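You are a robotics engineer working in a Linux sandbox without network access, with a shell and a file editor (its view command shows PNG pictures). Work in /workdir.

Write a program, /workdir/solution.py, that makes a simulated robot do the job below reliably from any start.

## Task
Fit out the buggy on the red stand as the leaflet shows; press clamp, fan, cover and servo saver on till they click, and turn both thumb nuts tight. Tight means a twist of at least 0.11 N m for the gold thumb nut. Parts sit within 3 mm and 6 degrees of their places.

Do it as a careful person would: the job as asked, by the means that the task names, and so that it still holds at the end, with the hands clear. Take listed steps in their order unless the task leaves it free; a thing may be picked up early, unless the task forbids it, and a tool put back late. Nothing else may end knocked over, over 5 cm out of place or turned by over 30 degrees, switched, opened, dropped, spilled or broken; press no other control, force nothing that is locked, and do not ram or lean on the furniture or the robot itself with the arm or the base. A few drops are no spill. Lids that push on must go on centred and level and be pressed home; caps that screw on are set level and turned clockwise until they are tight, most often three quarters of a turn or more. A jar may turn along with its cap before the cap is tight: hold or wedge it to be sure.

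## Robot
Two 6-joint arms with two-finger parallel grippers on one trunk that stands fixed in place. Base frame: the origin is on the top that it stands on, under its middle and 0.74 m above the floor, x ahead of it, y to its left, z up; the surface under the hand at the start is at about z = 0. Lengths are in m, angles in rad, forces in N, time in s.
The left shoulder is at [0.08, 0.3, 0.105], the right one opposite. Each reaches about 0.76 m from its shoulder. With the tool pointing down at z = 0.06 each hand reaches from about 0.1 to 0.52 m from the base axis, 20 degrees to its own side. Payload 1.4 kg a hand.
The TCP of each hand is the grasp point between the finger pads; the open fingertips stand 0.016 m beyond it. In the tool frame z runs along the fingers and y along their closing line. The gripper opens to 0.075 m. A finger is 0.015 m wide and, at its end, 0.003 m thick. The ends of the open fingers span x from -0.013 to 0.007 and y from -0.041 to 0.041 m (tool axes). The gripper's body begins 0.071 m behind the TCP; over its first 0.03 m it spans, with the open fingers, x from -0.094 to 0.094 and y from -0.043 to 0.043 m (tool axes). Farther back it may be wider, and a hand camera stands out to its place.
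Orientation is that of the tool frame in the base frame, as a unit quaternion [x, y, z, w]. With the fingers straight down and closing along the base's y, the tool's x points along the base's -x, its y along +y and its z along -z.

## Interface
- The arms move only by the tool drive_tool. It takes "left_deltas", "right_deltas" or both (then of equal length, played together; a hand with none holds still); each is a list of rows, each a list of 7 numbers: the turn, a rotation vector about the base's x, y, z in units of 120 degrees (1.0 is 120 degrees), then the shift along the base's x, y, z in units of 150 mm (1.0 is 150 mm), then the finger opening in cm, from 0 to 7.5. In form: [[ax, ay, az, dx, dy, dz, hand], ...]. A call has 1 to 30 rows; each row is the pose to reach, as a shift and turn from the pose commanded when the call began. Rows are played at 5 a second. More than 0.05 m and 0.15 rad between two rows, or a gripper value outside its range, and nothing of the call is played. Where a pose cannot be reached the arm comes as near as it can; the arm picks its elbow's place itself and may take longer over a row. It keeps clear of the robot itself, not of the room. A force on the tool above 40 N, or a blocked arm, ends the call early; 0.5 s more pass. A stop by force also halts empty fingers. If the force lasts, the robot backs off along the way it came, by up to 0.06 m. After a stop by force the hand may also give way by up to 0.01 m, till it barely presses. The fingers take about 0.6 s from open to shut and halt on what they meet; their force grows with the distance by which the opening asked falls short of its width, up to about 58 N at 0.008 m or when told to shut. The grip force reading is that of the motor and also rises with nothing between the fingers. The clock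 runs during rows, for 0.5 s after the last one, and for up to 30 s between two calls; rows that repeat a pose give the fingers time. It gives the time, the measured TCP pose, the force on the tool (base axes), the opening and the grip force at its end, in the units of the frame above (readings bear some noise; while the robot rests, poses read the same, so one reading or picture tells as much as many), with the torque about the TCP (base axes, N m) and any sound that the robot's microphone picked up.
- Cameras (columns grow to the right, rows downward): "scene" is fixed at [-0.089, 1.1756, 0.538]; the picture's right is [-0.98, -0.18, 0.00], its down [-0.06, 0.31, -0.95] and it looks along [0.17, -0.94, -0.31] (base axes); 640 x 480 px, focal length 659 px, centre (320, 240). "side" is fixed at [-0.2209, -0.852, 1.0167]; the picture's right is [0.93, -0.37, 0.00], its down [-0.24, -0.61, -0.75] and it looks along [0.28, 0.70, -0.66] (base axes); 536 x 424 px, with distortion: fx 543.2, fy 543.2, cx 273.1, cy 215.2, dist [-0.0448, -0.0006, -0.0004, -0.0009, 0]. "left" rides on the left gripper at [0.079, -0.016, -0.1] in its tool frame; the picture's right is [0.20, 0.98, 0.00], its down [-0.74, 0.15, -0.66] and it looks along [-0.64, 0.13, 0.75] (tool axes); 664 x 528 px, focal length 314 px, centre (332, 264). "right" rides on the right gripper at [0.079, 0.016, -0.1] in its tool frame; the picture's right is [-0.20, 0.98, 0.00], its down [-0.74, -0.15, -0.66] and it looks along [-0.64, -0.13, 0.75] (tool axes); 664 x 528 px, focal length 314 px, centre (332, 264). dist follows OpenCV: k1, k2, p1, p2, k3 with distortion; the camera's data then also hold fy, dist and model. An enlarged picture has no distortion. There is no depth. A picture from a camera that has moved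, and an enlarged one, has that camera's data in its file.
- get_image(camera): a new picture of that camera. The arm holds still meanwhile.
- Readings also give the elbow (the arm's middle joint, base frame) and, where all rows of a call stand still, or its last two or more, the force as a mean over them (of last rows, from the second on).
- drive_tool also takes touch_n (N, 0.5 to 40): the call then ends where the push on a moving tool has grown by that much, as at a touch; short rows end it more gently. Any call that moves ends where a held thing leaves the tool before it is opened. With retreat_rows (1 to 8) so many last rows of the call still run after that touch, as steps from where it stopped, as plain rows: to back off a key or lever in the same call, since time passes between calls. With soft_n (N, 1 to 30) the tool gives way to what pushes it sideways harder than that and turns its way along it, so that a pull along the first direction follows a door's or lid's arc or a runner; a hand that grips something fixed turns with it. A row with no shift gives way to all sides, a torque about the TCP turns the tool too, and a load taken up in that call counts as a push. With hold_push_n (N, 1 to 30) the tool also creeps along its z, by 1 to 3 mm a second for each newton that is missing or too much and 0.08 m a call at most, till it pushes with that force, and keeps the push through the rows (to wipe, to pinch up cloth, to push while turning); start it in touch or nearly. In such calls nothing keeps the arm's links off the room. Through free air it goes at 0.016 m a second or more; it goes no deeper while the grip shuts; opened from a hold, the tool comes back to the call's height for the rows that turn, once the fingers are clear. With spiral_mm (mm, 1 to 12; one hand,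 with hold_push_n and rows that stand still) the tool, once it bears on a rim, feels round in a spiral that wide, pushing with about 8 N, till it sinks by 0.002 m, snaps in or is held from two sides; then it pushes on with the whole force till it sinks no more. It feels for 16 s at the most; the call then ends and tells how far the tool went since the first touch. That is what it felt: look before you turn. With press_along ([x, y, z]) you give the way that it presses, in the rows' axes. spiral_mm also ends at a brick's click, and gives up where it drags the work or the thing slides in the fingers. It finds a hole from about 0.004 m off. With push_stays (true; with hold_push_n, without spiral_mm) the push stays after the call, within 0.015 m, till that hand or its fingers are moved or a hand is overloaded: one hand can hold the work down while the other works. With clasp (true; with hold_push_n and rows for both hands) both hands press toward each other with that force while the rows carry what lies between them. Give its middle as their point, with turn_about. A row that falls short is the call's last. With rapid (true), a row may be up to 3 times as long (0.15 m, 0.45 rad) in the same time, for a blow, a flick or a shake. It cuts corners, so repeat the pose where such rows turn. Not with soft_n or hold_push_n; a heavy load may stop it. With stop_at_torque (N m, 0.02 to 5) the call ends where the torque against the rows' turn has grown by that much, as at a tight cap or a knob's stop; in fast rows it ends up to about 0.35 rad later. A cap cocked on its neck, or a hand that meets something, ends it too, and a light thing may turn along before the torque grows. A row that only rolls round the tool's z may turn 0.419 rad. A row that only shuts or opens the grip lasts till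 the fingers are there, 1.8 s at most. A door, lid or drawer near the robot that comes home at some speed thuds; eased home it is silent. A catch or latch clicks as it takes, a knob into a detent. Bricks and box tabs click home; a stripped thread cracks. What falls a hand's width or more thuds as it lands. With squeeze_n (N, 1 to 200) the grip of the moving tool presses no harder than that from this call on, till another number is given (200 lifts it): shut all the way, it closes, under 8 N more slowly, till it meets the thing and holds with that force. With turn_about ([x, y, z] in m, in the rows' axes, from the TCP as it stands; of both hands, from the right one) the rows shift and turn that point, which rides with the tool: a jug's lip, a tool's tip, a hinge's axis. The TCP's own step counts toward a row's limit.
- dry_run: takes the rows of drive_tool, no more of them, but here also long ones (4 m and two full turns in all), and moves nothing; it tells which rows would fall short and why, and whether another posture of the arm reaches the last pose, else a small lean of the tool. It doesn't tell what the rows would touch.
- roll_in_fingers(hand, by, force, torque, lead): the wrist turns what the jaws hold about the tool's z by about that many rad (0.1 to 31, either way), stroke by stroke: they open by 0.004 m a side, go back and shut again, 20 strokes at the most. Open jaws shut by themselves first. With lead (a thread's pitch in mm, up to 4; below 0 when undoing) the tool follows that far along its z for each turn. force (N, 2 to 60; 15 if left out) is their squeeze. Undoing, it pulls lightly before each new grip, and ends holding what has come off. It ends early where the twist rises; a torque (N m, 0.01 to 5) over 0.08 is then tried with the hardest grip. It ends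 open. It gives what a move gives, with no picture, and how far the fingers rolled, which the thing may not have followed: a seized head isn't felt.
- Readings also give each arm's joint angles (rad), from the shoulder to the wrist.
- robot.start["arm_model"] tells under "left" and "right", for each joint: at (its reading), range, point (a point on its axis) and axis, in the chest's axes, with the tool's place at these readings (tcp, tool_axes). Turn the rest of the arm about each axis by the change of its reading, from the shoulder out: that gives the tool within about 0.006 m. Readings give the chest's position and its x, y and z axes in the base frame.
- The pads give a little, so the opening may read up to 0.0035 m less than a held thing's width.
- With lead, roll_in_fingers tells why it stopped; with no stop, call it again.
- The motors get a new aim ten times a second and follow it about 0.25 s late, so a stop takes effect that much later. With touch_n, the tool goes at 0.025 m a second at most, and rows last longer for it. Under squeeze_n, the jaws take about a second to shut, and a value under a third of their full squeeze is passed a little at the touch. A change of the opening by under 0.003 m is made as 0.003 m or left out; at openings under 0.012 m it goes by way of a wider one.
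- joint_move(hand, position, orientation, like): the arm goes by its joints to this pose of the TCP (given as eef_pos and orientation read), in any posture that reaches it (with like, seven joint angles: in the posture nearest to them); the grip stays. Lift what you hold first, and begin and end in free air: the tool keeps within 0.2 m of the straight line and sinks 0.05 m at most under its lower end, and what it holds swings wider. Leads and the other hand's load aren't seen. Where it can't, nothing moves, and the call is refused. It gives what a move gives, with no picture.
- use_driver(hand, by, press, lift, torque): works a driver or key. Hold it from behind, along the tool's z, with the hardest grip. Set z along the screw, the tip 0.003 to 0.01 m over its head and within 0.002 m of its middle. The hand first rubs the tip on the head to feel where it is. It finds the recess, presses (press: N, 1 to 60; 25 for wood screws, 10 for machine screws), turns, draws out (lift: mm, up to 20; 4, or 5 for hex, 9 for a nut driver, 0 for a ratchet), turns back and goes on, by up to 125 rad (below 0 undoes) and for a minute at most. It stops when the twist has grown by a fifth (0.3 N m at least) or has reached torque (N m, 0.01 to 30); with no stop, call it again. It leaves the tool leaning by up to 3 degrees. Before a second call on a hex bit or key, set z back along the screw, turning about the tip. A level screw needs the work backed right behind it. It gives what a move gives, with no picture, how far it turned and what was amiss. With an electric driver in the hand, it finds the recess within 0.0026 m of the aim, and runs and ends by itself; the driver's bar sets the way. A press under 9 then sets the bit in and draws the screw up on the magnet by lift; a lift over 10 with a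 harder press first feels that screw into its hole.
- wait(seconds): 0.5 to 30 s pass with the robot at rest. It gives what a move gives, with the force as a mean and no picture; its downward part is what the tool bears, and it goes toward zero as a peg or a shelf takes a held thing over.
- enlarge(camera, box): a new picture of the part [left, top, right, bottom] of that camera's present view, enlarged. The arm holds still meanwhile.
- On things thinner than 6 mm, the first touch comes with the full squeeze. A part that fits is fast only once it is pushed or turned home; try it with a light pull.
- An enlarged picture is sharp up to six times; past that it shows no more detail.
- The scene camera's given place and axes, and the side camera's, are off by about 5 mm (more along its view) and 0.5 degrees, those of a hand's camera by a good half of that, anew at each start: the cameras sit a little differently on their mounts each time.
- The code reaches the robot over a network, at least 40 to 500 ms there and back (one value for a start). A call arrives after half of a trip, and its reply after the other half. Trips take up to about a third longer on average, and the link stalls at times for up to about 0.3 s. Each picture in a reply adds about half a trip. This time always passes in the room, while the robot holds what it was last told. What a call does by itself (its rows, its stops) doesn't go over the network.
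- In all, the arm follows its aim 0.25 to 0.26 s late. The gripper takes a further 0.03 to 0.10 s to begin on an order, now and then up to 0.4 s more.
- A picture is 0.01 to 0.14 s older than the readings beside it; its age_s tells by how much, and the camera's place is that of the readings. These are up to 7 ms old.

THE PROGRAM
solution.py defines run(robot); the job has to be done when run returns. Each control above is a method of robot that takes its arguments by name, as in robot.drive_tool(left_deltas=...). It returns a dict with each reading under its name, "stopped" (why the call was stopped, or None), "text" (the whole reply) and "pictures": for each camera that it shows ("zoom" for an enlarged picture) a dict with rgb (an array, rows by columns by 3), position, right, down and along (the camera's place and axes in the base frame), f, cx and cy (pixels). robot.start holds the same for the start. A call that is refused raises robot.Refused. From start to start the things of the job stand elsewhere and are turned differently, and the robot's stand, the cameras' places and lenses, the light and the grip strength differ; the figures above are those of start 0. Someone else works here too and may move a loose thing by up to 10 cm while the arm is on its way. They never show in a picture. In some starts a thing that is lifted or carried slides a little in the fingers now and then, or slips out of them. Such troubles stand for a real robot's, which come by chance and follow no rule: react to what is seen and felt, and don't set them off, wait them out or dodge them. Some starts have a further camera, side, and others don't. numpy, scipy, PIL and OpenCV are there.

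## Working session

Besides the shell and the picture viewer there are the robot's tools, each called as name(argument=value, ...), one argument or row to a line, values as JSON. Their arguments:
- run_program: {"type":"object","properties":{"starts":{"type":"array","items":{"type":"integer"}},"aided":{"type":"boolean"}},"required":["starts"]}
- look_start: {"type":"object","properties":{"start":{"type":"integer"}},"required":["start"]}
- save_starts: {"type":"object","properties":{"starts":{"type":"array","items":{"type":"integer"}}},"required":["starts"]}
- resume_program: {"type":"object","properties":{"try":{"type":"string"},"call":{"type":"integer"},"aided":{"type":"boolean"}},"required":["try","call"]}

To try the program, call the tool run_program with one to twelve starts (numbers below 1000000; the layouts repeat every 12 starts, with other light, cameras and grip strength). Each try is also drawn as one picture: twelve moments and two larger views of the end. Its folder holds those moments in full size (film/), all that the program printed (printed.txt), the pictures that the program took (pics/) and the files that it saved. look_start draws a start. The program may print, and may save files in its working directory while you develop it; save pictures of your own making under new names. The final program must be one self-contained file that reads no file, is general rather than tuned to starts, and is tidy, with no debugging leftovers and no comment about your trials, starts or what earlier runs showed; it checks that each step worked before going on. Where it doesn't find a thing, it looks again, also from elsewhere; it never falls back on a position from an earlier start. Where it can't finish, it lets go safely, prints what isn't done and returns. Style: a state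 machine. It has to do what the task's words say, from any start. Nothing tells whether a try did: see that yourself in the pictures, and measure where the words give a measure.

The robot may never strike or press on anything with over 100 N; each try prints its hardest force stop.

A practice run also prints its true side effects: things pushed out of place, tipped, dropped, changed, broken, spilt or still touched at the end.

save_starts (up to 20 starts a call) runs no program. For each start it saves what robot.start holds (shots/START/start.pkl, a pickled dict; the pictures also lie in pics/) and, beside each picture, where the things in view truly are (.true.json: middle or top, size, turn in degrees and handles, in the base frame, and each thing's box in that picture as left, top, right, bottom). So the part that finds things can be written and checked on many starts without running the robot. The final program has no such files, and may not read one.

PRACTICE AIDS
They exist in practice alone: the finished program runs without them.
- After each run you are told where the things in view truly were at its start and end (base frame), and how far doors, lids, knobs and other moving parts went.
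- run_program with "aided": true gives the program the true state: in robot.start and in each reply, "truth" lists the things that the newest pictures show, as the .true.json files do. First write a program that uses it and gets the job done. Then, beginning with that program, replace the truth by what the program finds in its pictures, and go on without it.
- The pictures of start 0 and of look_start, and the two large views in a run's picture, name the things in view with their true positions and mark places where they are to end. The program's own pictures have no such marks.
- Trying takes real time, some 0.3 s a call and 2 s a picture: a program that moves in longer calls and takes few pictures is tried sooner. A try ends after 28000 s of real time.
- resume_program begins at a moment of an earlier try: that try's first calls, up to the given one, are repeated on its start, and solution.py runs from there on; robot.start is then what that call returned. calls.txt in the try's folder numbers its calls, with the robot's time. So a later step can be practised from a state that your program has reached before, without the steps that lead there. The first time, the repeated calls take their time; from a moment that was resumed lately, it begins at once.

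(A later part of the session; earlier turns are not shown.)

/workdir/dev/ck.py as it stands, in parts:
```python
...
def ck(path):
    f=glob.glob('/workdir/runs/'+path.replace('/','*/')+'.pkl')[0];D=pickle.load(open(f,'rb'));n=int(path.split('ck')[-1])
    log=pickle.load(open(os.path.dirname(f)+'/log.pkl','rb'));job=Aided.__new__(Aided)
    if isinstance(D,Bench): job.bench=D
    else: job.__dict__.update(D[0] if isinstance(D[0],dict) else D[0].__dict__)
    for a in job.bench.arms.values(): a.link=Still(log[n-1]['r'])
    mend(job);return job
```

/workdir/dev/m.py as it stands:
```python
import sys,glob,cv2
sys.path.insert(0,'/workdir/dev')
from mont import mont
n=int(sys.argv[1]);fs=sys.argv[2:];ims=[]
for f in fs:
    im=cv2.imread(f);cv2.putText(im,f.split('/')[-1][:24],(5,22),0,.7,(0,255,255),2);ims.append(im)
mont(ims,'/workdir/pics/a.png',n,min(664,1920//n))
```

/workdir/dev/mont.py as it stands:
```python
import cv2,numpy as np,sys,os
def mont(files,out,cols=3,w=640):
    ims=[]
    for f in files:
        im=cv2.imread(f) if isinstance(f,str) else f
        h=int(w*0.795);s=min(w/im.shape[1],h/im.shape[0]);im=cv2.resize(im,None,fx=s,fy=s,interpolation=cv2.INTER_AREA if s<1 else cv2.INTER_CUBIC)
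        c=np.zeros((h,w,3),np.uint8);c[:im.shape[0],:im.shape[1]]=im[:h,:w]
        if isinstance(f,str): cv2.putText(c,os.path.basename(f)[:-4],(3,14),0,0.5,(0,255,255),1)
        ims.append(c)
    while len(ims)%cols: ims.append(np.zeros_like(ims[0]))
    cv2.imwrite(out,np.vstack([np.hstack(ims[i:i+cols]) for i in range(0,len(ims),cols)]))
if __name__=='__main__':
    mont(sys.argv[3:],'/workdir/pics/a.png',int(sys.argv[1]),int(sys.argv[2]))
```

```bash
cd /workdir; cat dev/p1.py dev/p2.py dev/ck.py; python dev/p2.py 040_start59/ck430 040_start59/ck545; sed -n 1,40p dev/g6.py
```

```text
from ck import *
job=ck(sys.argv[1]);b=job.bench;devlog.F=sys.stdout
for part in b.parts:
    if part.seat is None:
        picks=job.options(part);goals=job.seat_options(part)
        print(part.kind.name,(part.middle*1000).round(),'picks',[(round(p.costs.min(),2),round(cheapest(p.costs,p.hold)[0],2)) for p in picks],'goals',[(round(p.costs.min(),2),round(cheapest(p.costs,p.hold)[0],2)) for p in goals])
        print('  direct',[direct_move(*p)[0] for p in zip(picks,goals)],'firsts',len(first_holds(picks)),'lasts',[len(best_holds(g)) for g in goals],'staged',staged_move(b,part,first_holds(picks),goals)[0])
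"""top view of the clutter and the parts: p2.py ck..."""
from ck import *
from mont import mont
ims=[]
for p in sys.argv[1:]:
    job=ck(p);b=job.bench;t=b.table
    x,y=np.meshgrid(np.arange(-.4,.4,.001),np.arange(.45,-.45,-.001));P=np.stack([x,y,0*x],-1)
    idx=np.moveaxis((apply(inv(t.base),P)-t.corner)[...,:2]/CELL,-1,0)
    h=ndimage.map_coordinates(t.heights,idx,order=0);im=cv2.applyColorMap(np.uint8(np.clip(h/.15,0,1)*255),cv2.COLORMAP_TURBO);im[h==0]=230
    px=lambda p:np.int32(np.c_[(p[:,0]+.4)*1000,(.45-p[:,1])*1000])
    for s,w in b.fixtures()+[q.thing for q in b.parts]:
        for c,pts in s.solids if hasattr(s,'solids') and isinstance(s.solids[0],tuple) else []: pass
        cv2.polylines(im,[cv2.convexHull(px(apply(w,s.corners)))],True,(0,0,0),1)
    for q in b.parts:
        if q.seat is None: cv2.putText(im,q.kind.name[:7],tuple(px(q.middle[None])[0].tolist()),0,.5,(0,0,200),1)
    cv2.putText(im,p,(5,20),0,.6,(0,0,0),2);ims.append(im)
mont(ims,'/workdir/pics/a.png',min(3,len(ims)),640)
"""offline loading of a checkpoint: ck('025/ck376') -> job-like object with a still link"""
from r import *
class Still:
    def __init__(s,state): s.state=state;s.clicks=0
def ck(path):
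    f=glob.glob('/workdir/runs/'+path.replace('/','*/')+'.pkl')[0];D=pickle.load(open(f,'rb'));n=int(path.split('ck')[-1])
    log=pickle.load(open(os.path.dirname(f)+'/log.pkl','rb'));job=Aided.__new__(Aided)
    if isinstance(D,Bench): job.bench=D
    else: job.__dict__.update(D[0] if isinstance(D[0],dict) else D[0].__dict__)
    for a in job.bench.arms.values(): a.link=Still(log[n-1]['r'])
    mend(job);return job
"""the whole plan offline, with raking: the job's own choices, moves done by magic"""
from g1 import *
class Dry(Job):
    def take(s):
        a,g=s.holds;p=s.part;t=f'{p.kind.name[:7]} {a.arm.hand[0]} {a.cost:.1f}/{lean(a)}>{g.cost:.1f}/{lean(g)}'
        if isinstance(g,Sweep):
            x=g.pushed;print('  rake',x.kind.name[:7],(x.middle[:2]*1000).round(),t,'z',round(g.where[2,3]*1000),'by',(g.shift[:2]*1000).round(),f'{time.time()-s.t:.0f}s',flush=True)
            x.where=shifted(x.where,g.shift-unit(g.shift)*RAKE_GAP);s.pushed=x;s.hand=Hand(s.bench,a.arm);s.set_aside();s.pushed=None;p.where=s.holds[1].where
        elif g.seated:
            if a.cost>5 or g.cost>6: print('  seat',t,flush=True)
            p.where=p.seat=g.where;s.step+=1;s.rakings=0
        else: p.where=resting(p.kind,g.where);print('  move',t,(p.middle[:2]*1000).round(),f'{time.time()-s.t:.0f}s',flush=True)
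        s.t=time.time();return s.choose
    def recover(s):
        print('  TROUBLE',s.trouble);k,seat=STEPS[s.step];p=s.loose(k)[0];p.where=p.seat=seat;s.step+=1;s.rakings=0;return s.choose
    def finish(s): pass
def dry(b,step=0):
    j=Dry.__new__(Dry);j.bench=b;j.step=step;j.setbacks=j.rakings=0;j.pushed=None;j.t=time.time();j.finder=types.SimpleNamespace(missing=lambda:[]);j.run(j.choose)
if __name__=='__main__':
  for i in eval(sys.argv[1]): print('layout',i,flush=True);dry(bench_of(i))
```

View /workdir/pics/a.png

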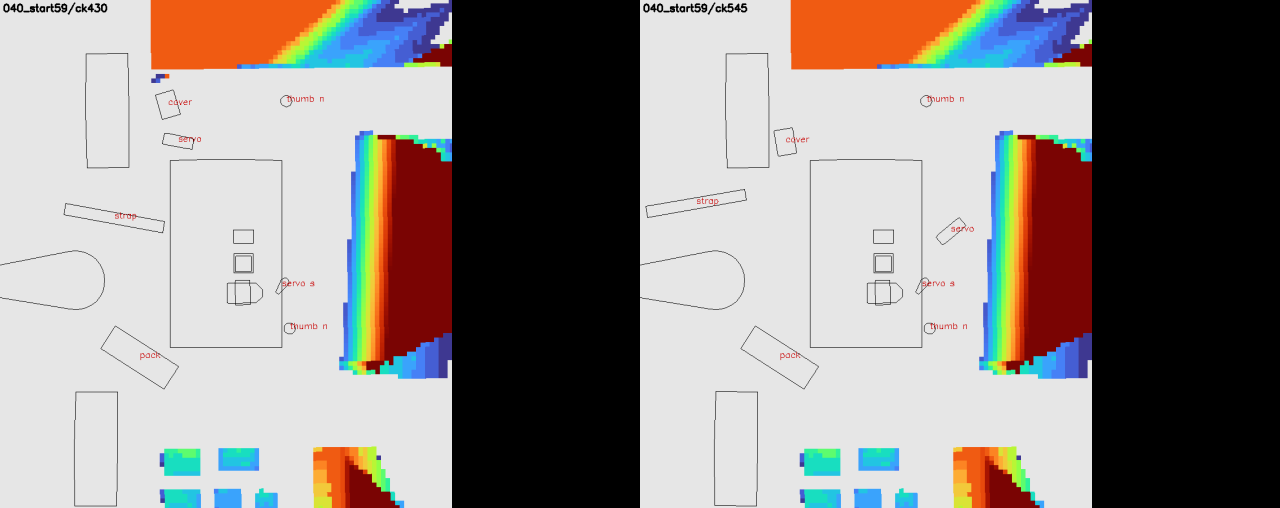

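```bash
cd /workdir; python dev/m.py 3 runs/040_start59/film.png >/dev/null 2>&1; ls runs/040_start59/film | head -20; grep -h "rake \|MOVE" runs/037_start47/out.txt | cut -c1-130 | head -30; python -c "
import cv2
im=cv2.imread('runs/040_start59/film.png');print(im.shape)"
```

```text
00_0s.png
01_46s.png
02_93s.png
03_133s.png
04_222s.png
05_328s.png
06_458s.png
07_645s.png
08_914s.png
09_1074s.png
10_1258s.png
11_1428s.png
140 336s MOVE motor right 0.34 6.0 > 2.27 6.0 seat 0 tip [0 0 13.0] w 36.0
163 361s MOVE clamp right 0.26 6.0 > 0.04 6.0 [-137.0 -20.9 12.9] 0 tip [0 0 3.5] w 43.8
182 388s MOVE clamp left 1.58 36.0 > 1.58 36.0 [-204.2 66.5 4.0] 0 tip [0 0 3.5] w 43.8
204 410s MOVE clamp left 0.04 6.0 > 0.8 6.0 seat 0 tip [0 0 25.0] w 25.8
235 470s rake speed controller [40.9 -121.3 11.4] 14.4
235 470s MOVE strap right 2.66 24.0 > 11.8 24.0 [79.8 -197.3 3.0] [-141.0 0 0] tip [0 -13.0 5.0] w 11.5
251 529s rake speed controller [40.9 -121.3 11.4] 14.8
251 529s MOVE strap right 0 0 > 0 0 [125.0 -285.0 0] 0 tip [0 0 5.0] w 11.5
268 585s rake speed controller [40.9 -121.3 11.4] 13.2
268 585s MOVE strap right 1.37 24.0 > 11.8 24.0 [79.8 -197.3 3.0] [-141.0 0 0] tip [0 -13.0 5.0] w 11.5
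281 636s rake speed controller [40.9 -121.3 11.4] 13.6
281 636s MOVE strap right 1.8 24.0 > 11.8 24.0 [79.8 -197.3 3.0] [-141.0 0 0] tip [0 -13.0 5.0] w 11.5
295 690s rake speed controller [40.9 -121.3 11.4] 14.0
295 690s MOVE strap right 2.2 24.0 > 11.8 24.0 [79.8 -197.3 3.0] [-141.0 0 0] tip [0 -13.0 5.0] w 11.5
311 746s rake speed controller [40.9 -121.3 11.4] 14.4
311 746s MOVE strap right 2.64 24.0 > 11.8 24.0 [79.8 -197.3 3.0] [-141.0 0 0] tip [0 -13.0 5.0] w 11.5
326 799s rake speed controller [40.9 -121.3 11.4] 14.8
326 799s MOVE strap right 3.1 24.0 > 11.8 24.0 [79.8 -197.3 3.0] [-141.0 0 0] tip [0 -13.0 5.0] w 11.5
364 883s rake speed controller [-80.9 -115.2 11.4] 5.2
364 883s MOVE strap right 0.18 12.0 > 5.0 12.0 [-22.0 -217.2 3.0] [-25.5 44.2 0] tip [0 0 5.0] w 11.5
396 946s MOVE speed controller right 0.58 6.0 > 0.04 6.0 [-150.0 -35.0 0] 0 tip [0 0 9.0] w 34.0
412 961s MOVE speed controller left 0 0 > 0 0 seat 0 tip [0 0 9.0] w 34.0
444 1000s MOVE fan left 2.06 24.0 > 1.15 24.0 [25.0 240.0 0] 0 tip [0 9.0 5.0] w 28.0
465 1017s MOVE fan left 0 0 > 0 0 seat 0 tip [0 0 5.0] w 28.0
502 1052s MOVE receiver left 0.04 6.0 > 0.2 6.0 seat 0 tip [0 0 7.0] w 24.0
533 1088s MOVE cover left 1.73 30.0 > 1.65 30.0 [0 290.0 0] 0 tip [0 11.0 7.0] w 45.6
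551 1103s MOVE cover left 0 0 > 0 0 seat 0 tip [0 0 7.0] w 45.6
586 1145s MOVE servo left 1 0 > 1 0 [25.0 240.0 0] 0 tip [0 0 23.0] w 54.0
605 1163s MOVE servo left 0 0 > 0 0 seat 0 tip [0 0 18.0] w 20.0
635 1194s MOVE servo saver left 0.04 6.0 > 0.2 6.0 seat 0 tip [0 0 3] w 15.0
(1000, 1280, 3)
```

View /workdir/runs/040_start59/film.png

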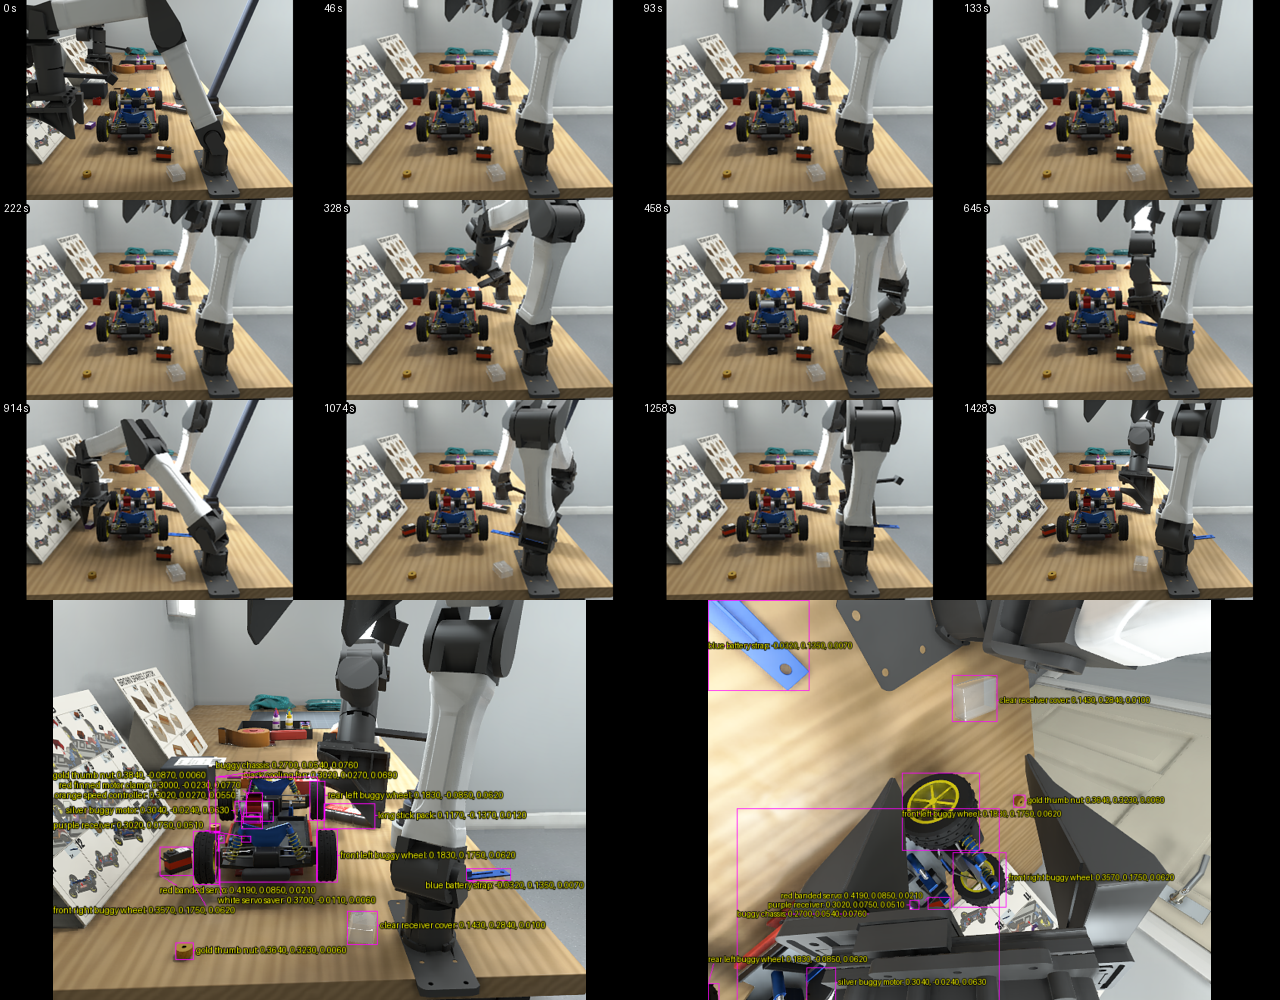

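```bash
cd /workdir; cat > dev/p4.py <<'E'
"""bare cells and beyond: p4.py ck..."""
from ck import *
from mont import mont
ims=[]
for p in sys.argv[1:]:
    t=ck(p).bench.table
    im=np.full(t.bare.shape+(3,),60,np.uint8);im[t.beyond]=(200,120,0);im[t.bare]+=np.uint8([50,130,190])
    im=cv2.resize(im[::-1,::-1],None,fx=2,fy=2,interpolation=0);cv2.putText(im,p,(5,14),0,.5,(255,255,255),1);ims.append(im)
mont(ims,'/workdir/pics/a.png',3,438)
E
python dev/p4.py $(for s in 56 57 58 59 60 62 63 64 65 66 67; do f=$(ls runs/040_start$s/ck*.pkl | sed 's/.*ck//;s/.pkl//' | sort -n | head -1); echo 040_start$s/ck$f; done)
```

```text
(no output)
```

View /workdir/pics/a.png

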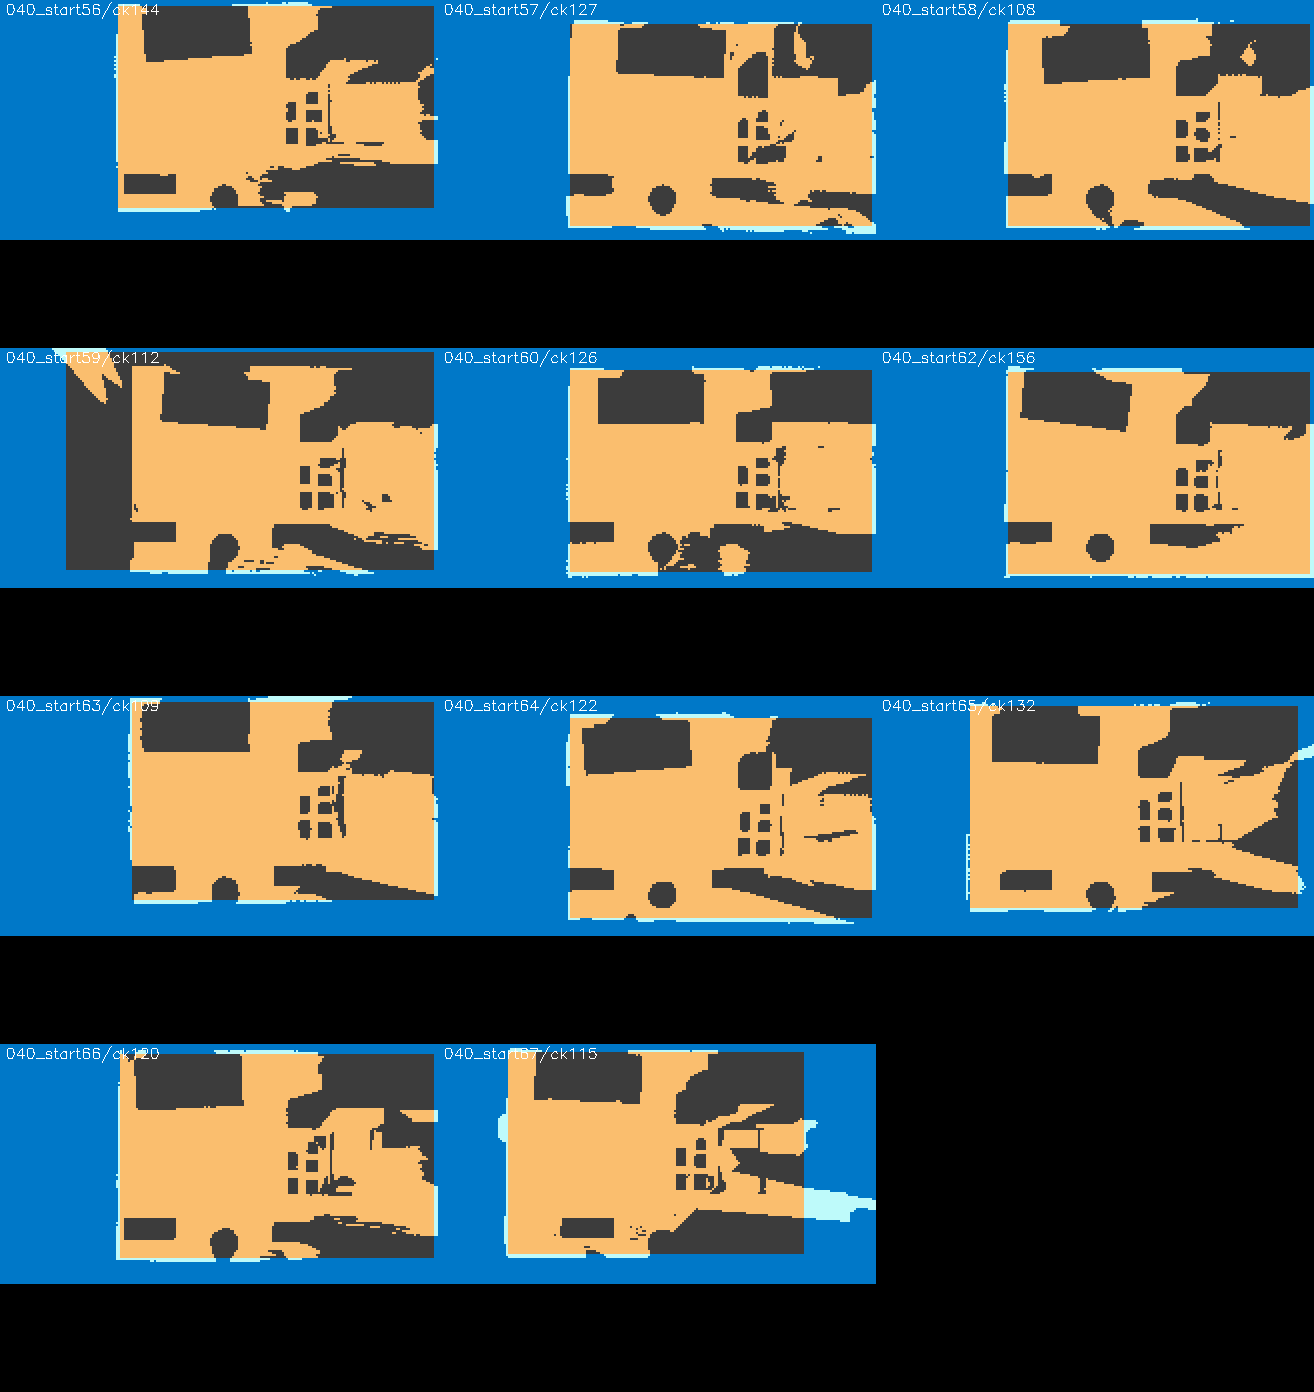

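```bash
cd /workdir; sed -n '287,400p' runs/040_start62/out.txt | grep -v "buggy \|CHECKPOINT" | cut -c1-140 | head -75
```

```text
202 1242s TROUBLE the right arm stopped: stopped in row 6 (right hand): the held thing left the tool; the commanded pose is now the measured
206 1252s part clamp 0.57 432 [-0.27 0.68 -0.56] [0.25 -0.52 -3.7]
206 1252s    cand clamp 0.9 0.57 432 TURNED [5.2 -9.8] 90
206 1254s part clamp 0.5 411 [0.13 -3.3 0.01] [0.17 -0.36 -3.5]
206 1254s    cand clamp 0.84 0.5 411 TURNED [8.5 -7.5] 179
206 1256s part clamp 0.23 313 [-0.98 -2.13 -0.09] [-0 -0.02 9.7]
206 1256s    cand clamp 0.76 0.23 313 TRUE [-1.39 -7.4] 1
206 1258s part clamp 0.22 314 [3.5 -0.44 -0.05] [0.01 -0.04 0.91]
206 1258s    cand clamp 0.76 0.22 314 TRUE [5.1 -7.9] 10
206 1259s part clamp 0.21 438 [2.38 -1.22 -0.22] [-0 -0.03 14.0]
206 1259s    cand clamp 0.73 0.21 438 TURNED [2.41 -9.1] 90
206 1260s part clamp 0.14 482 [0.69 1.25 -0.02] [0.05 -0.03 -3.2]
206 1260s    cand clamp 0.71 0.14 482 TURNED [5.5 -0.74] 139
206 1261s part clamp 0.15 321 [-3.9 -4.4 0.02] [0.03 -0 11.4]
206 1261s    cand clamp 0.57 0.15 321 TRUE [2.69 -4.1] 11
206 1261s identified 0.54 clamp
207 1267s MOVE clamp right 0.04 6.0 > 0.24 6.0 seat 0 tip [0 0 25.0] w 25.8
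209 1272s part clamp 0.43 414 [-2.85 7.0 1.06] [0.17 -0.54 -1.12]
210 1276s part clamp 0.78 524 [-4.0 10.2 -1.1] [0.21 -0.36 -0.27]
211 1281s part clamp 0.69 466 [0.02 0.12 -0.19] [0.04 -0.07 0.03]
211 1281s    truth clamp at [98.0 -212.0 17.0] yaw -158.0 tilt 180 | error [-2.12 7.4 -0.23] -0.38
220 1287s miss [3.4 1.73 -4.0] [0.3 -3.7 8.4]
220 1287s TROUBLE the fingers do not get round the clamp
225 1298s part clamp 0.78 564 [0.93 -1.56 -1.09] [0.23 -0.22 4.7]
225 1298s    cand clamp 0.92 0.78 564 TURNED [-2.85 7.1] 90
225 1299s part clamp 0.78 563 [0.97 -1.39 -1.09] [0.25 -0.19 -3.4]
225 1299s    cand clamp 0.89 0.78 563 TURNED [-2.85 7.1] 90
225 1300s part clamp 0.7 490 [-1.45 1.25 -0.53] [0.14 -0.1 2.59]
225 1300s    cand clamp 0.86 0.7 490 TURNED [0.6 9.1] 180
225 1301s part clamp 0.69 489 [-2.8 4.7 -0.42] [0.1 -0.13 11.8]
225 1301s    cand clamp 0.82 0.69 489 TURNED [0.61 9.1] 180
225 1303s part clamp 0.79 566 [1.07 1.5 -1.07] [0.17 -0.25 15.7]
225 1303s    cand clamp 0.77 0.79 566 TURNED [-2.85 7.1] 90
225 1305s part clamp 0.27 319 [1.1 0.61 -0.21] [0.03 -0.02 8.4]
225 1306s    cand clamp 0.75 0.27 319 TRUE [-7.6 6.1] 5
225 1308s part clamp 0.63 451 [-0.87 -0.25 -1.01] [0.05 0.21 -0.16]
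225 1308s    cand clamp 0.83 0.63 451 TURNED [-2.78 7.1] 90
225 1308s identified 0.75 clamp
226 1315s MOVE clamp right 0.08 6.0 > 0.24 6.0 seat 0 tip [0 0 25.0] w 25.8
228 1321s part clamp 0.58 419 [5.7 -10.7 -0.13] [-0.12 0.33 -0.56]
229 1322s part clamp 0.63 461 [1.01 -3.0 0.27] [-0.05 0.13 -0.01]
229 1322s    truth clamp at [98.0 -212.0 17.0] yaw -158.0 tilt 180 | error [3.9 -6.6 0.15] -0.94
232 1324s grip [0.25 -0.55 0.79] 0 25.8 44.3 [0.5 0.3 0.4]
235 1326s TROUBLE the fingers did not close on the clamp as they should
239 1338s part clamp 0.31 450 [-1.36 1.87 -0.4] [0.03 0.06 2.1]
239 1338s    cand clamp 0.82 0.31 450 TURNED [4.5 -7.2] 90
239 1341s part clamp 0.31 426 [1.48 -3.2 0.08] [0 0.12 5.5]
239 1341s    cand clamp 0.81 0.31 426 TRUE [-0.54 -9.5] 7
239 1343s part clamp 0.32 451 [-0.58 2.41 -0.44] [0.01 0.05 -2.49]
239 1343s    cand clamp 0.8 0.32 451 TURNED [4.4 -7.3] 90
239 1346s part clamp 0.27 385 [2.02 -4.1 0.24] [0.01 0.02 8.9]
239 1346s    cand clamp 0.76 0.27 385 TURNED [1.57 -12.1] 21
239 1348s part clamp 0.21 493 [-2.96 1.63 0.17] [-0.01 -0.02 -13.1]
239 1348s    cand clamp 0.7 0.21 493 TURNED [2.33 -4.6] 15
239 1350s part clamp 0.3 470 [0.48 2.25 -0.01] [0.03 0.05 13.5]
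239 1350s    cand clamp 0.7 0.3 470 TURNED [5.9 -10.0] 91
239 1353s part clamp 0.31 464 [0.5 -0.52 -0.32] [0.04 0.09 1.01]
239 1353s    cand clamp 0.73 0.31 464 TURNED [4.5 -7.1] 90
239 1353s identified 0.29 clamp
240 1355s guess clamp 0.81 [103.0 -222.1]
243 1364s part clamp 0.77 564 [-1.85 2.54 0.52] [0.25 -0.17 -4.6]
243 1364s    cand clamp 0.91 0.77 564 TURNED [4.1 -3.3] 90
243 1366s part clamp 0.7 495 [-0.01 -2.49 -0.76] [-0.07 -0.27 -1.43]
243 1366s    cand clamp 0.84 0.7 495 TURNED [8.2 -2.76] 180
243 1366s part clamp 0.28 330 [-3.3 4.5 -0.01] [0.05 -0.03 -13.0]
243 1366s    cand clamp 0.76 0.28 330 TRUE [-1.08 -2.39] 2
243 1367s part clamp 0.77 564 [0.77 -1.08 0.63] [0.16 -0.24 17.5]
243 1367s    cand clamp 0.74 0.77 564 TURNED [4.1 -3.3] 90
243 1368s part clamp 0.18 343 [0.26 -2.43 -0.19] [0.04 -0.04 -2.18]
243 1368s    cand clamp 0.71 0.18 343 TURNED [-2.59 -6.7] 30
243 1370s part clamp 0.14 478 [-4.0 -3.2 -0.05] [0.05 -0.06 -8.1]
243 1370s    cand clamp 0.69 0.14 478 TURNED [2.18 -0.57] 133
243 1371s part clamp 0.71 551 [1.72 0.02 -0.64] [-0.05 -0.25 3.8]
243 1371s    cand clamp 0.64 0.71 551 TURNED [6.8 -10.0] 90
243 1371s identified 0.74 clamp
```

```bash
cd /workdir; sed -n '/^class Shape/,/^class Relief/p' src/s2_shapes.py | head -75; sed -n '/^class Pattern/,$p' src/s4_vision.py; sed -n '/^def fit_part/,$p' src/s8_sighting.py
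```

```text
class Shape(Body):
    """Solids with their planes and edges. Those in `rough` hide and obstruct, but their edges are not looked for.

    Dark things look a little narrower than they are, by the factor `looks`.
    """

    def __init__(self, solids, rough=(), looks=1.0):
        self.exact = len(solids)
        solids = list(solids) + list(rough)
        self.colour = np.array([COLOUR_NAMES.index(colour) for colour, _ in solids])
        self.solids = [np.array(corners, float) * (looks, looks, 1) * MM for _, corners in solids]
        self.corners = np.vstack(self.solids)
        self.centres = np.array([(c.min(0) + c.max(0)) / 2 for c in self.solids])
        self.radii = np.array([norm(c - m).max() for c, m in zip(self.solids, self.centres)])
        self.low, self.high = self.corners.min(0), self.corners.max(0)
        self.middle, self.radius = (self.low + self.high) / 2, norm(self.high - self.low) / 2
        self.planes, edges, normals, first = [], [], [], 0
        for index, corners in enumerate(self.solids):
            hull = ConvexHull(corners)
            self.planes.append(hull.equations[np.unique(hull.equations.round(5) + 0.0, axis=0, return_index=True)[1]])
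            for face, neighbours in enumerate(hull.neighbors if index < self.exact else ()):
                for k, other in enumerate(neighbours):
                    pair = hull.equations[[face, other], :3]
                    if other > face and pair[0] @ pair[1] < 0.99999:
                        edges.append(np.delete(hull.simplices[face], k) + first)
                        normals.append(pair)
            first += len(corners)
        self.edges, self.normals = np.array(edges, int).reshape(-1, 2), np.array(normals).reshape(-1, 2, 3)
        self.sharp = (self.normals[:, 0] * self.normals[:, 1]).sum(1) < 0.8

    def cast(self, eye, rays):
        """For unit rays (columns) from a point: the inverse distance to the first solid (0 for none), its index and normal."""
        offsets = self.centres - eye
        touched = np.float32(offsets) @ rays > np.sqrt(np.maximum(norm(offsets) ** 2 - self.radii ** 2, 0), dtype=np.float32)[:, None]
        touched[norm(offsets) < self.radii] = True
        nearness, index, normal = np.zeros(rays.shape[1]), np.zeros(rays.shape[1], int), np.zeros((rays.shape[1], 3))
        for k in np.nonzero(touched.any(1))[0]:
            planes, ray = self.planes[k], np.nonzero(touched[k])[0]
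            heights = planes[:, :3] @ eye + planes[:, 3] + 1e-9
            front = heights > 0
            crossings = np.float32(planes[:, :3] / -heights[:, None]) @ rays.take(ray, 1)
            if front.any():
                entries = crossings[front]
                entry = entries.min(0)
                hits = np.nonzero(entry > np.maximum(crossings[~front].max(0, initial=0), nearness[ray]))[0]
                ray = ray[hits]
                nearness[ray], index[ray], normal[ray] = entry[hits], k, planes[front, :3][entries[:, hits].argmin(0)]
        return nearness, index, normal

    def field(self):
        step = max(1.5 * MM, self.radius / 100) if self.exact else 4 * MM
        pad = np.clip(0.4 * self.radius, 0.021, FIELD_REACH)
        origin = self.low - pad
        axes = [np.arange(a, b + pad + step, step, dtype=np.float32) for a, b in zip(origin, self.high)]
        values = np.full([len(a) for a in axes], FIELD_REACH, np.float32)
        for corners, planes in zip(self.solids, self.planes):
            low, high = corners.min(0), corners.max(0)
            part = tuple(slice(*np.searchsorted(a, (u - FIELD_REACH, v + FIELD_REACH))) for a, u, v in zip(axes, low, high))
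            grid = np.ix_(*[a[s] for a, s in zip(axes, part)])
            box = np.sqrt(sum(np.float32(np.maximum(np.maximum(u - g, g - v), 0)) ** 2 for g, u, v in zip(grid, low, high)))
            distance = np.where(box > 0, box, np.float32(-1))
            for a, b, c, d in np.float32(planes):
                np.maximum(distance, a * grid[0] + b * grid[1] + (c * grid[2] + d), out=distance)
            np.minimum(values[part], distance, out=values[part])
        return origin, step, values

    def surface(self, spacing):
        """Points all over the outside, with their normals and colours."""
        found = []
        for corners, colour in zip(self.solids, self.colour):
            hull = ConvexHull(corners)
            for (a, b, c), plane in zip(corners[hull.simplices], hull.equations):
                n = int(max(norm(b - a), norm(c - a), norm(c - b)) / spacing * 1.5) + 1
                u, v = np.array([(i, j) for i in range(n + 1) for j in range(n + 1 - i)]).T[..., None] / n
class Pattern:
    """Coloured points on a shape as it rests on the table. Pictures should show these colours, and wood round them."""

    def __init__(self, shape, rest, turns=1):
        points, normals, colours = shape.surface(np.clip(shape.radius / 7, 3 * MM, 12 * MM))
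        self.rest = shifted(rest, -apply(rest, shape.middle) * (1, 1, 0))
        points, normals, corners = apply(self.rest, points), normals @ rest[:3, :3].T, apply(self.rest, shape.corners)
        chances = (normals[:, 2] + 0.5).clip(0) * (colours != COLOUR_NAMES.index('any')) / np.bincount(colours)[colours] ** 0.7
        shown = np.random.default_rng(0).choice(len(points), min(300, np.count_nonzero(chances)), False, chances / chances.sum())
        self.points, self.normals, self.bits = np.float32(points[shown]), np.float32(normals[shown]), 1 << colours[shown]
        self.hull = np.float32(corners[np.unique((corners @ ball('any', 1, 0)[1].T).argmax(0))])
        self.middle, self.reach = apply(self.rest, shape.middle), norm(corners - corners.mean(0)).max()
        self.yaws = np.arange(24 // turns if rest[2, 2] > 0.9 else 24) * 15 * DEG

    def scores(self, places, records, count=None):
        """How well pictures show the shape at some places (x, y, yaw), from 0 to 1."""
        poses, middles = flat(places[:, 0], places[:, 1], 0, places[:, 2]), places * (1, 1, 0) + self.middle
        tally = Tally(len(places))
        shown = np.array([record.detail(middles) * record.inside(record.project(apply(inv(record.camera), middles)), -0.2 * record.f)
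                          for record in records])
        for record, detail in zip(records, shown):
            near = np.nonzero(detail > 0.12 * shown.max(0))[0]
            local = np.float32(inv(record.camera) @ poses[near])
            eyes = np.float32(inv(local)[:, :3, 3] - self.middle)
            corners = record.project(apply(local, self.hull))
            outmost = np.take_along_axis(corners, (corners @ COMPASS.T).argmax(1)[..., None], 1)
            ring = (outmost + np.roll(outmost, 1, 1)) / 2 + (COMPASS + np.roll(COMPASS, 1, 0)) * (0.0025 * record.f / norm(eyes))[:, None, None]
            tally.add(near, detail[near], record.at(record.project(apply(local, self.points[:count]))),
                      self.bits[:count], np.maximum(unit(eyes) @ self.normals[:count].T, 0), record.at(ring))
        return tally.scores()

    def likely(self, points, records):
        """Those points of the table where a patch of the shape's size and colours, or of its bright ones, shows clearly."""
        bits = np.bitwise_or.reduce(self.bits)
        tallies = {wanted: Tally(len(points)) for wanted in (bits, bits & ~(colour_bit('black') | colour_bit('white')))}
        for record in records:
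            seen = apply(inv(record.camera), points + 0.7 * self.middle)
            pixels = record.project(seen)[:, None]
            ring = record.at(pixels + COMPASS[::2] * (self.reach * record.f / norm(seen))[:, None, None])
            for wanted, tally in tallies.items():
                tally.add(slice(None), record.detail(points), record.at(pixels), wanted, np.ones((1, 1)), ring)
        chosen = [np.argsort(-scores)[:min(count, np.count_nonzero(scores > least))]
                  for scores, count, least in zip(map(Tally.scores, tallies.values()), (200, 50), (0.15, 0.05))]
        return points[np.union1d(chosen[0], chosen[-1])]

    def best(self, points, records, count):
        """The best few spots for the shape near some points of the table, each in several turns: scores and poses."""
        places = np.column_stack([np.repeat(points[:, :2], len(self.yaws), 0), np.tile(self.yaws, len(points))])
        scores = np.concatenate([self.scores(some, records, 70) for some in np.array_split(places, len(places) // 4000 + 1)])
        random, found, step = np.random.default_rng(0), [], 0.003 + self.reach / 20
        for _ in range(count):
            if scores.max(initial=0) < 0.05:
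                break
            near = norm(places[:, :2] - places[scores.argmax(), :2]) < 0.6 * self.reach
            sectors = np.rint(wrap(places[:, 2] - places[scores.argmax(), 2]) / (60 * DEG)) % 6
            tried = places[[np.argmax((scores + 1) * near * (sectors == sector)) for sector in np.unique(sectors)]]
            scores[near] = 0
            points = self.points[:20] + tried[0] * (1, 1, 0)
            telling = sorted(records, key=lambda record: -record.shows(points))[:8]
            for spread in np.array([1, 0.8, 0.6, 0.4, 0.3, 0.2])[:, None] * (step, step, 0.13):
                tried = tried[:, None] + random.normal(size=(30, 3)) * spread * np.linspace(0, 1.3, 30)[:, None]
                rated = self.scores(tried.reshape(-1, 3), telling).reshape(len(tried), -1)
                tried = tried[np.arange(len(tried)), rated.argmax(1)]
            found += zip(rated.max(1), flat(tried[:, 0], tried[:, 1], 0, tried[:, 2]) @ self.rest)
        return found


BACKDROP = 0.5


class Tally:
    """Sums up, over pictures, how much of a shape has the right colours and how much round it is wood."""

    def __init__(self, count):
        self.shown, self.right = np.zeros((2, 2, count))

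    def add(self, which, detail, colours, wanted, weights, ring):
        weights = weights / weights.sum(1, keepdims=True)
        self.shown[:, which] += detail * [(weights * (colours > 0)).sum(1), (ring > 0).mean(1)]
        ground = np.maximum(ring & colour_bit('wood') > 0, BACKDROP * (ring & colour_bit('backdrop') > 0))
        self.right[:, which] += detail * [(weights * (colours & wanted > 0)).sum(1), ground.mean(1)]

    def scores(self):
        return (self.right / (self.shown + [[0.08], [0.03]])).prod(0)


class Outline:
    """Points on the visible edges of a shape, with the change of colour that is expected across each."""

    def __init__(self, view, shape, where, others=(), count=500):
        self.view = view
        ends = shape.corners[shape.edges]
        facing = np.einsum('ijk,ik->ij', shape.normals, inv(where)[:3, 3] - ends[:, 0]) > 0
        seen = apply(where, ends)
        used = (facing[:, 0] != facing[:, 1]) | (facing.all(1) & shape.sharp)
        corners = view.project(seen)
        used &= (seen[..., 2].max(1) > 0.02) & (corners.max(1) > 0).all(1) & (corners.min(1) < view.size).all(1)
        used = np.nonzero(used)[0]
        length = norm(seen[used, 1] - seen[used, 0]) * view.f / np.maximum(seen[used, :, 2].mean(1), 0.05)
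        total = np.r_[0, np.cumsum(length)]
        spacing = max(2.5, min(total[-1] / (2.5 * count), 9.0))
        marks = np.arange(spacing / 2, total[-1], spacing)
        k = np.searchsorted(total, marks, 'right') - 1
        edge, t = used[k], ((marks - total[k]) / length[k])[:, None]
        points = seen[edge, 0] * (1 - t) + seen[edge, 1] * t
        pixels = view.project(points)
        keep = (points[:, 2] > 0.02) & view.inside(pixels, 4)
        edge, t, points, pixels = edge[keep], t[keep], points[keep], pixels[keep]
        along = unit(view.project(points + 1e-4 * unit(seen[edge, 1] - seen[edge, 0])) - pixels)
        across = along[:, ::-1] * (-1, 1)
        rays = view.rays(np.vstack([pixels + s * across for s in (-0.3, 0.3, -2.5, 2.5)]))
        hits = cast([(shape, where), *others], rays)
        distance, colour, normal, thing = [h.reshape((4, len(pixels)) + h.shape[1:]) for h in hits]
        depth = norm(points)
        keep = (distance[:2].max(0) > depth - 0.0008) & (thing[:2] == 0).any(0) & ((thing[:2] == 0) | (distance[:2] > depth - 0.0012)).all(0)
        unknown = colour == COLOUR_NAMES.index('any')
        keep &= ~(unknown & (thing == 0)).any(0) & (colour[0] == colour[2]) & (colour[1] == colour[3])
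        keep &= (colour[0] != colour[1]) | ((normal[0] * normal[1]).sum(1) < 0.8) & (colour[0] != COLOUR_NAMES.index('black'))
        self.contrast = COLOUR_FEATURES[colour[1]] - COLOUR_FEATURES[colour[0]]
        self.plain = (colour[0] == colour[1]) | unknown.any(0)
        self.contrast, self.plain, self.colours = self.contrast[keep], self.plain[keep], colour[:2, keep].T
        self.edge, self.t = edge[keep], t[keep]
        self.points, self.pixels, self.across = apply(inv(where), points[keep]), pixels[keep], across[keep]
        self.spacing = spacing

    def candidates(self, reach, step, shaded):
        """The strength and the exact offset of each edge that the picture shows across each point, within reach steps.

        A shape that is shaded may be darker than things that it would outshine in the open.
        """
        offsets = np.arange(-reach - 3, reach + 4)[:, None, None] * step
        along = self.across[:, ::-1] * (1, -1)
        grid = np.swapaxes(self.pixels + offsets * self.across, 0, 1)
        rgb = sum(self.view.sample(grid + s * step * along[:, None]) for s in (-1.2, 0, 1.2)) / 3
        profile = features(rgb)
        change = profile[:, 3:-1] - profile[:, 1:-3]
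        expected = self.contrast * (0.6, 1.5, 1.5)
        signed = np.einsum('ijk,ik->ij', change * (1, 1.5, 1.5), unit(expected))
        unsigned = 0.5 * np.abs(change[..., 0])
        value = np.where(self.plain[:, None], unsigned, np.maximum(signed, shaded * unsigned))
        value /= value + np.where(self.plain, 0.1, np.clip(0.12 * norm(expected), 0.04, 0.15))[:, None]
        here = value[:, 1:-1]
        strength = here * ((here >= value[:, :-2]) & (here > value[:, 2:]) & (here > 0.25))
        slope = rgb[:, 2:] - rgb[:, :-2]
        near = np.einsum('ijck,ijc->ijk', np.lib.stride_tricks.sliding_window_view(slope, 5, 1), slope[:, 2:-2])
        top = near[..., 1:4].argmax(-1)[..., None]
        before, peak, after = np.moveaxis(np.take_along_axis(near, top + np.arange(3), -1), -1, 0)
        fine = np.clip(0.5 * (before - after) / np.minimum(before - 2 * peak + after, -1e-6), -0.6, 0.6)
        return strength, (np.arange(-reach, reach + 1) + top[..., 0] - 1 + fine) * step

    def slopes(self, where):
        """How each point moves across its edge (px) with a small step of the shape in its own frame."""
        seen = apply(where, self.points)
        push = np.c_[self.across, -(self.across * seen[:, :2]).sum(1) / seen[:, 2]] * self.view.f / seen[:, 2:]
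        push = push @ where[:3, :3]
        return np.c_[push, np.cross(self.points, push)]

    def offsets(self, where):
        return ((self.view.project(apply(where, self.points)) - self.pixels) * self.across).sum(1)


class Fit:
    """The pose of a shape in a camera that best explains the edges in some pictures, given a guess and its spread."""

    def __init__(self, views, shape, guess, spread, others=(), reaches=(10, 5, 3), start=None, shaded=False):
        prior = np.diag(1 / np.square(spread)) if np.ndim(spread) == 1 else np.linalg.inv(spread)
        self.where = guess if start is None else start
        self.information, self.score, self.points, self.matches = np.zeros((6, 6)), 0.0, 0, []
        finest = max(v.f for v in views)
        for reach in reaches:
            found = []
            for view in views:
                outline = Outline(view, shape, self.where, others)
                if len(outline.points):
                    span = max(3.0, reach * view.f / finest)
                    step = max(1.0, span / 14)
                    found.append((outline, span, *outline.candidates(int(span / step) + 1, step, shaded)))
            if not found:
                self.score = 0.0
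                return
            for narrow in (0.6, 0.4, 0.25, 0.2):
                self.refine(found, narrow, guess, prior)

    def refine(self, found, narrow, guess, prior):
        information, pull, self.matches, good, total = np.zeros((6, 6)), np.zeros(6), [], 0.0, 0.0
        for outline, span, strength, offset in found:
            width = max(0.8, narrow * span)
            miss = offset - outline.offsets(self.where)[:, None]
            value = strength ** 2 * np.exp(-0.5 * (miss / width) ** 2)
            best = value.argmax(1)[:, None]
            weight, miss = np.take_along_axis(value, best, 1)[:, 0], np.take_along_axis(miss, best, 1)[:, 0]
            slopes = outline.slopes(self.where)
            share = weight * min(1.0, outline.spacing / 12) / (1.2 * width) ** 2
            information += slopes.T @ (slopes * share[:, None])
            pull += slopes.T @ (share * miss)
            counts = np.where(outline.plain, 0.2, 1.0) * outline.spacing / outline.view.f
            good += (counts * np.minimum(1, weight / 0.25)).sum()
            total += counts.sum()
            self.matches.append((outline, miss, weight))
        step = np.linalg.solve(information + prior, pull - prior @ step_of(inv(guess) @ self.where))
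        self.where = self.where @ nudge(step)
        self.information, self.score = information, good / total
        self.points = sum(len(outline.points) for outline, *_ in found)


def best_shift(view, shape, where, others=(), reach=40):
    """Turns a camera's guess of a shape's pose by the shift of its outline that meets the most edges."""
    outline = Outline(view, shape, where, others, 300)
    use = ~outline.plain
    if use.sum() < 12:
        return where, 0.0
    step = max(1.0, reach / 24)
    n = int(reach / step)
    shifts = np.stack(np.meshgrid(*[np.arange(-n, n + 1) * step] * 2), -1).reshape(-1, 2)
    smooth = cv2.GaussianBlur(features(view.rgb), (0, 0), 0.7 * step)
    slope = np.dstack([cv2.Sobel(smooth, cv2.CV_32F, 1, 0), cv2.Sobel(smooth, cv2.CV_32F, 0, 1)]) * step / 4
    at = np.rint(outline.pixels[use, None] + shifts).astype(int)
    inside = view.inside(at)
    at = np.clip(at, 0, view.size - 1)
    expected = unit(outline.contrast[use] * (0.6, 1.5, 1.5)) * (1, 1.5, 1.5)
    pattern = np.float32(np.hstack([expected * outline.across[use, :1], expected * outline.across[use, 1:]]))
    value = np.einsum('ijk,ik->ij', slope[at[..., 1], at[..., 0]], pattern)
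    score = (value / (np.abs(value) + 0.12) * inside).mean(0)
    middle = outline.pixels[use].mean(0)
    a, b = view.rays(np.array([middle, middle + shifts[score.argmax()]]))
    return pose(turn(np.cross(a, b))) @ where, score.max()
def fit_part(bench, sight, part, spread, search=0.0, shaded=False):
    """Fits a part near its believed pose; the spread is in the world's axes, the search an angle in the picture."""
    view, shape, guess = sight.views[-1], part.kind.shape, inv(sight.camera) @ part.where
    others = sight.seen([thing for thing in bench.things(part) if thing[0].exact])
    middle, fits = pose(part.where[:3, :3].T, shape.middle), []

    def fitted(start, near=guess):
        return Fit([view], shape, near, covariance_in(middle, spread), others, (view.f * 0.015, 8, 5), start, shaded)

    for yaw in (0, -6, 6, -12, 12) if search and part.kind is not NUT else (0,):
        start = guess @ middle @ flat(0, 0, 0, yaw * DEG) @ inv(middle)
        fits.append(fitted(best_shift(view, shape, start, others, view.f * search)[0] if search else start))
        if fits[-1].score > 0.8:
            break
    fit = max(fits, key=lambda fit: fit.score)
    if search and part.kind in (STRAP, PACK):
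        slides = np.arange(0.007, 0.03 if fit.score > 0.85 else 0.075, 0.007)
        fits += [fitted(start, start) for start in fit.where @ flat(0, np.r_[slides, -slides])]
        fit = max(fits, key=lambda other: other.score + 0.01 * (other is fit))
    note('part', part.kind.name, fit.score, fit.points, (sight.camera @ fit.where - part.where)[:3, 3] * 1000, turn_of((sight.camera @ fit.where @ inv(part.where))[:3, :3]) / DEG); show(fit, 'p')  # DEV
    return fit


def fit_placed(bench, sight, part, seat):
    """Fits a part that has been let go on its seat. It may also lie on the rim, with one side or with all."""
    kind, fits = part.kind, []
    rises = [pose(turn(np.cross(side, Z) * kind.rim / (2 * side @ side)), Z * kind.rim / 2) for side in sides(kind)]
    for off in [np.eye(4), pose(p=Z * (kind.drop if kind is NUT else kind.rim))] + rises:
        part.where = seat @ off
        fits.append(fit_part(bench, sight, part, [0.002] * 3 + [0.02, 0.02, 0.06], 0.03 * bool(fits), True))
        if fits[0].score > 0.93:
            break
    fit = max(fits, key=lambda fit: fit.score + 0.03 * (fit is fits[0]))
    part.where = sight.camera @ fit.where
    return fit


def sides(kind):
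    """The middles of those sides of a part that can get caught on a rim."""
    axes = {MOTOR: [X], PACK: [Y], STRAP: [Y], SAVER: [], NUT: []}.get(kind, [X, Y])
    return [sign * axis * (kind.shape.high - kind.shape.low) / 2 for axis in axes for sign in (-1, 1)]


def is_home(kind, where, seat):
    """Whether a part lies flat on its seat."""
    off = inv(seat) @ where
    heights = apply(off, [*sides(kind), np.zeros(3)])[:, 2]
    note('home?', heights.max() * 1000, np.ptp(heights) * 1000, off[:2, 3] * 1000, yaw_of(off) / DEG)  # DEV
    return (max(heights.max(), np.ptp(heights)) < np.clip(0.6 * kind.rim, 0.0024, 0.0036) and norm(off[:2, 3]) < 0.0045
            and (kind is NUT or abs(yaw_of(off)) < 6 * DEG))


def fit_load(bench, sight):
    """Fits the part in the hand. The fingers centre it and square it up along their closing line, but it may have slid."""
    arm, view, shape = sight.arm, sight.views[-1], sight.arm.load.kind.shape
    others = sight.seen([thing for thing in bench.things(arm.load) if thing[0].exact])
    spin, down = 0.1 if arm.load.kind is SAVER else 0.015, unit(-sight.tool[2, :3] * (1, 0, 1))

    def fitted(slide, tilt, looseness):
        held = pose(p=TIP + slide * down) @ pose(rot(1, tilt)) @ pose(p=-TIP) @ arm.held
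        spread = [0.002 * looseness, 0.0004, 0.001 * looseness, 0.012, 0.04 * looseness, spin]
        prior = covariance_in(inv(held) @ pose(p=TIP), spread)
        return Fit([view], shape, inv(arm.mount) @ held, prior, others, (view.f * 0.02, 8, 5), shaded=True)

    fit = fitted(0, 0, 1)
    if fit.score < 0.75:
        tried = [(slide * MM, 0) for slide in (4, 8, 12, 16)] + [(0, tilt * DEG) for tilt in (-25, -12, 12, 25)]
        other = max((fitted(*guess, 2.5) for guess in tried), key=lambda fit: fit.score)
        fit = other if other.score > fit.score + 0.1 else fit
    note('load', arm.load.kind.name, fit.score, fit.points, (arm.mount @ fit.where - arm.held)[:3, 3] * 1000, turn_of((arm.mount @ fit.where @ inv(arm.held))[:3, :3]) / DEG); show(fit, 'l')  # DEV
    return fit
```

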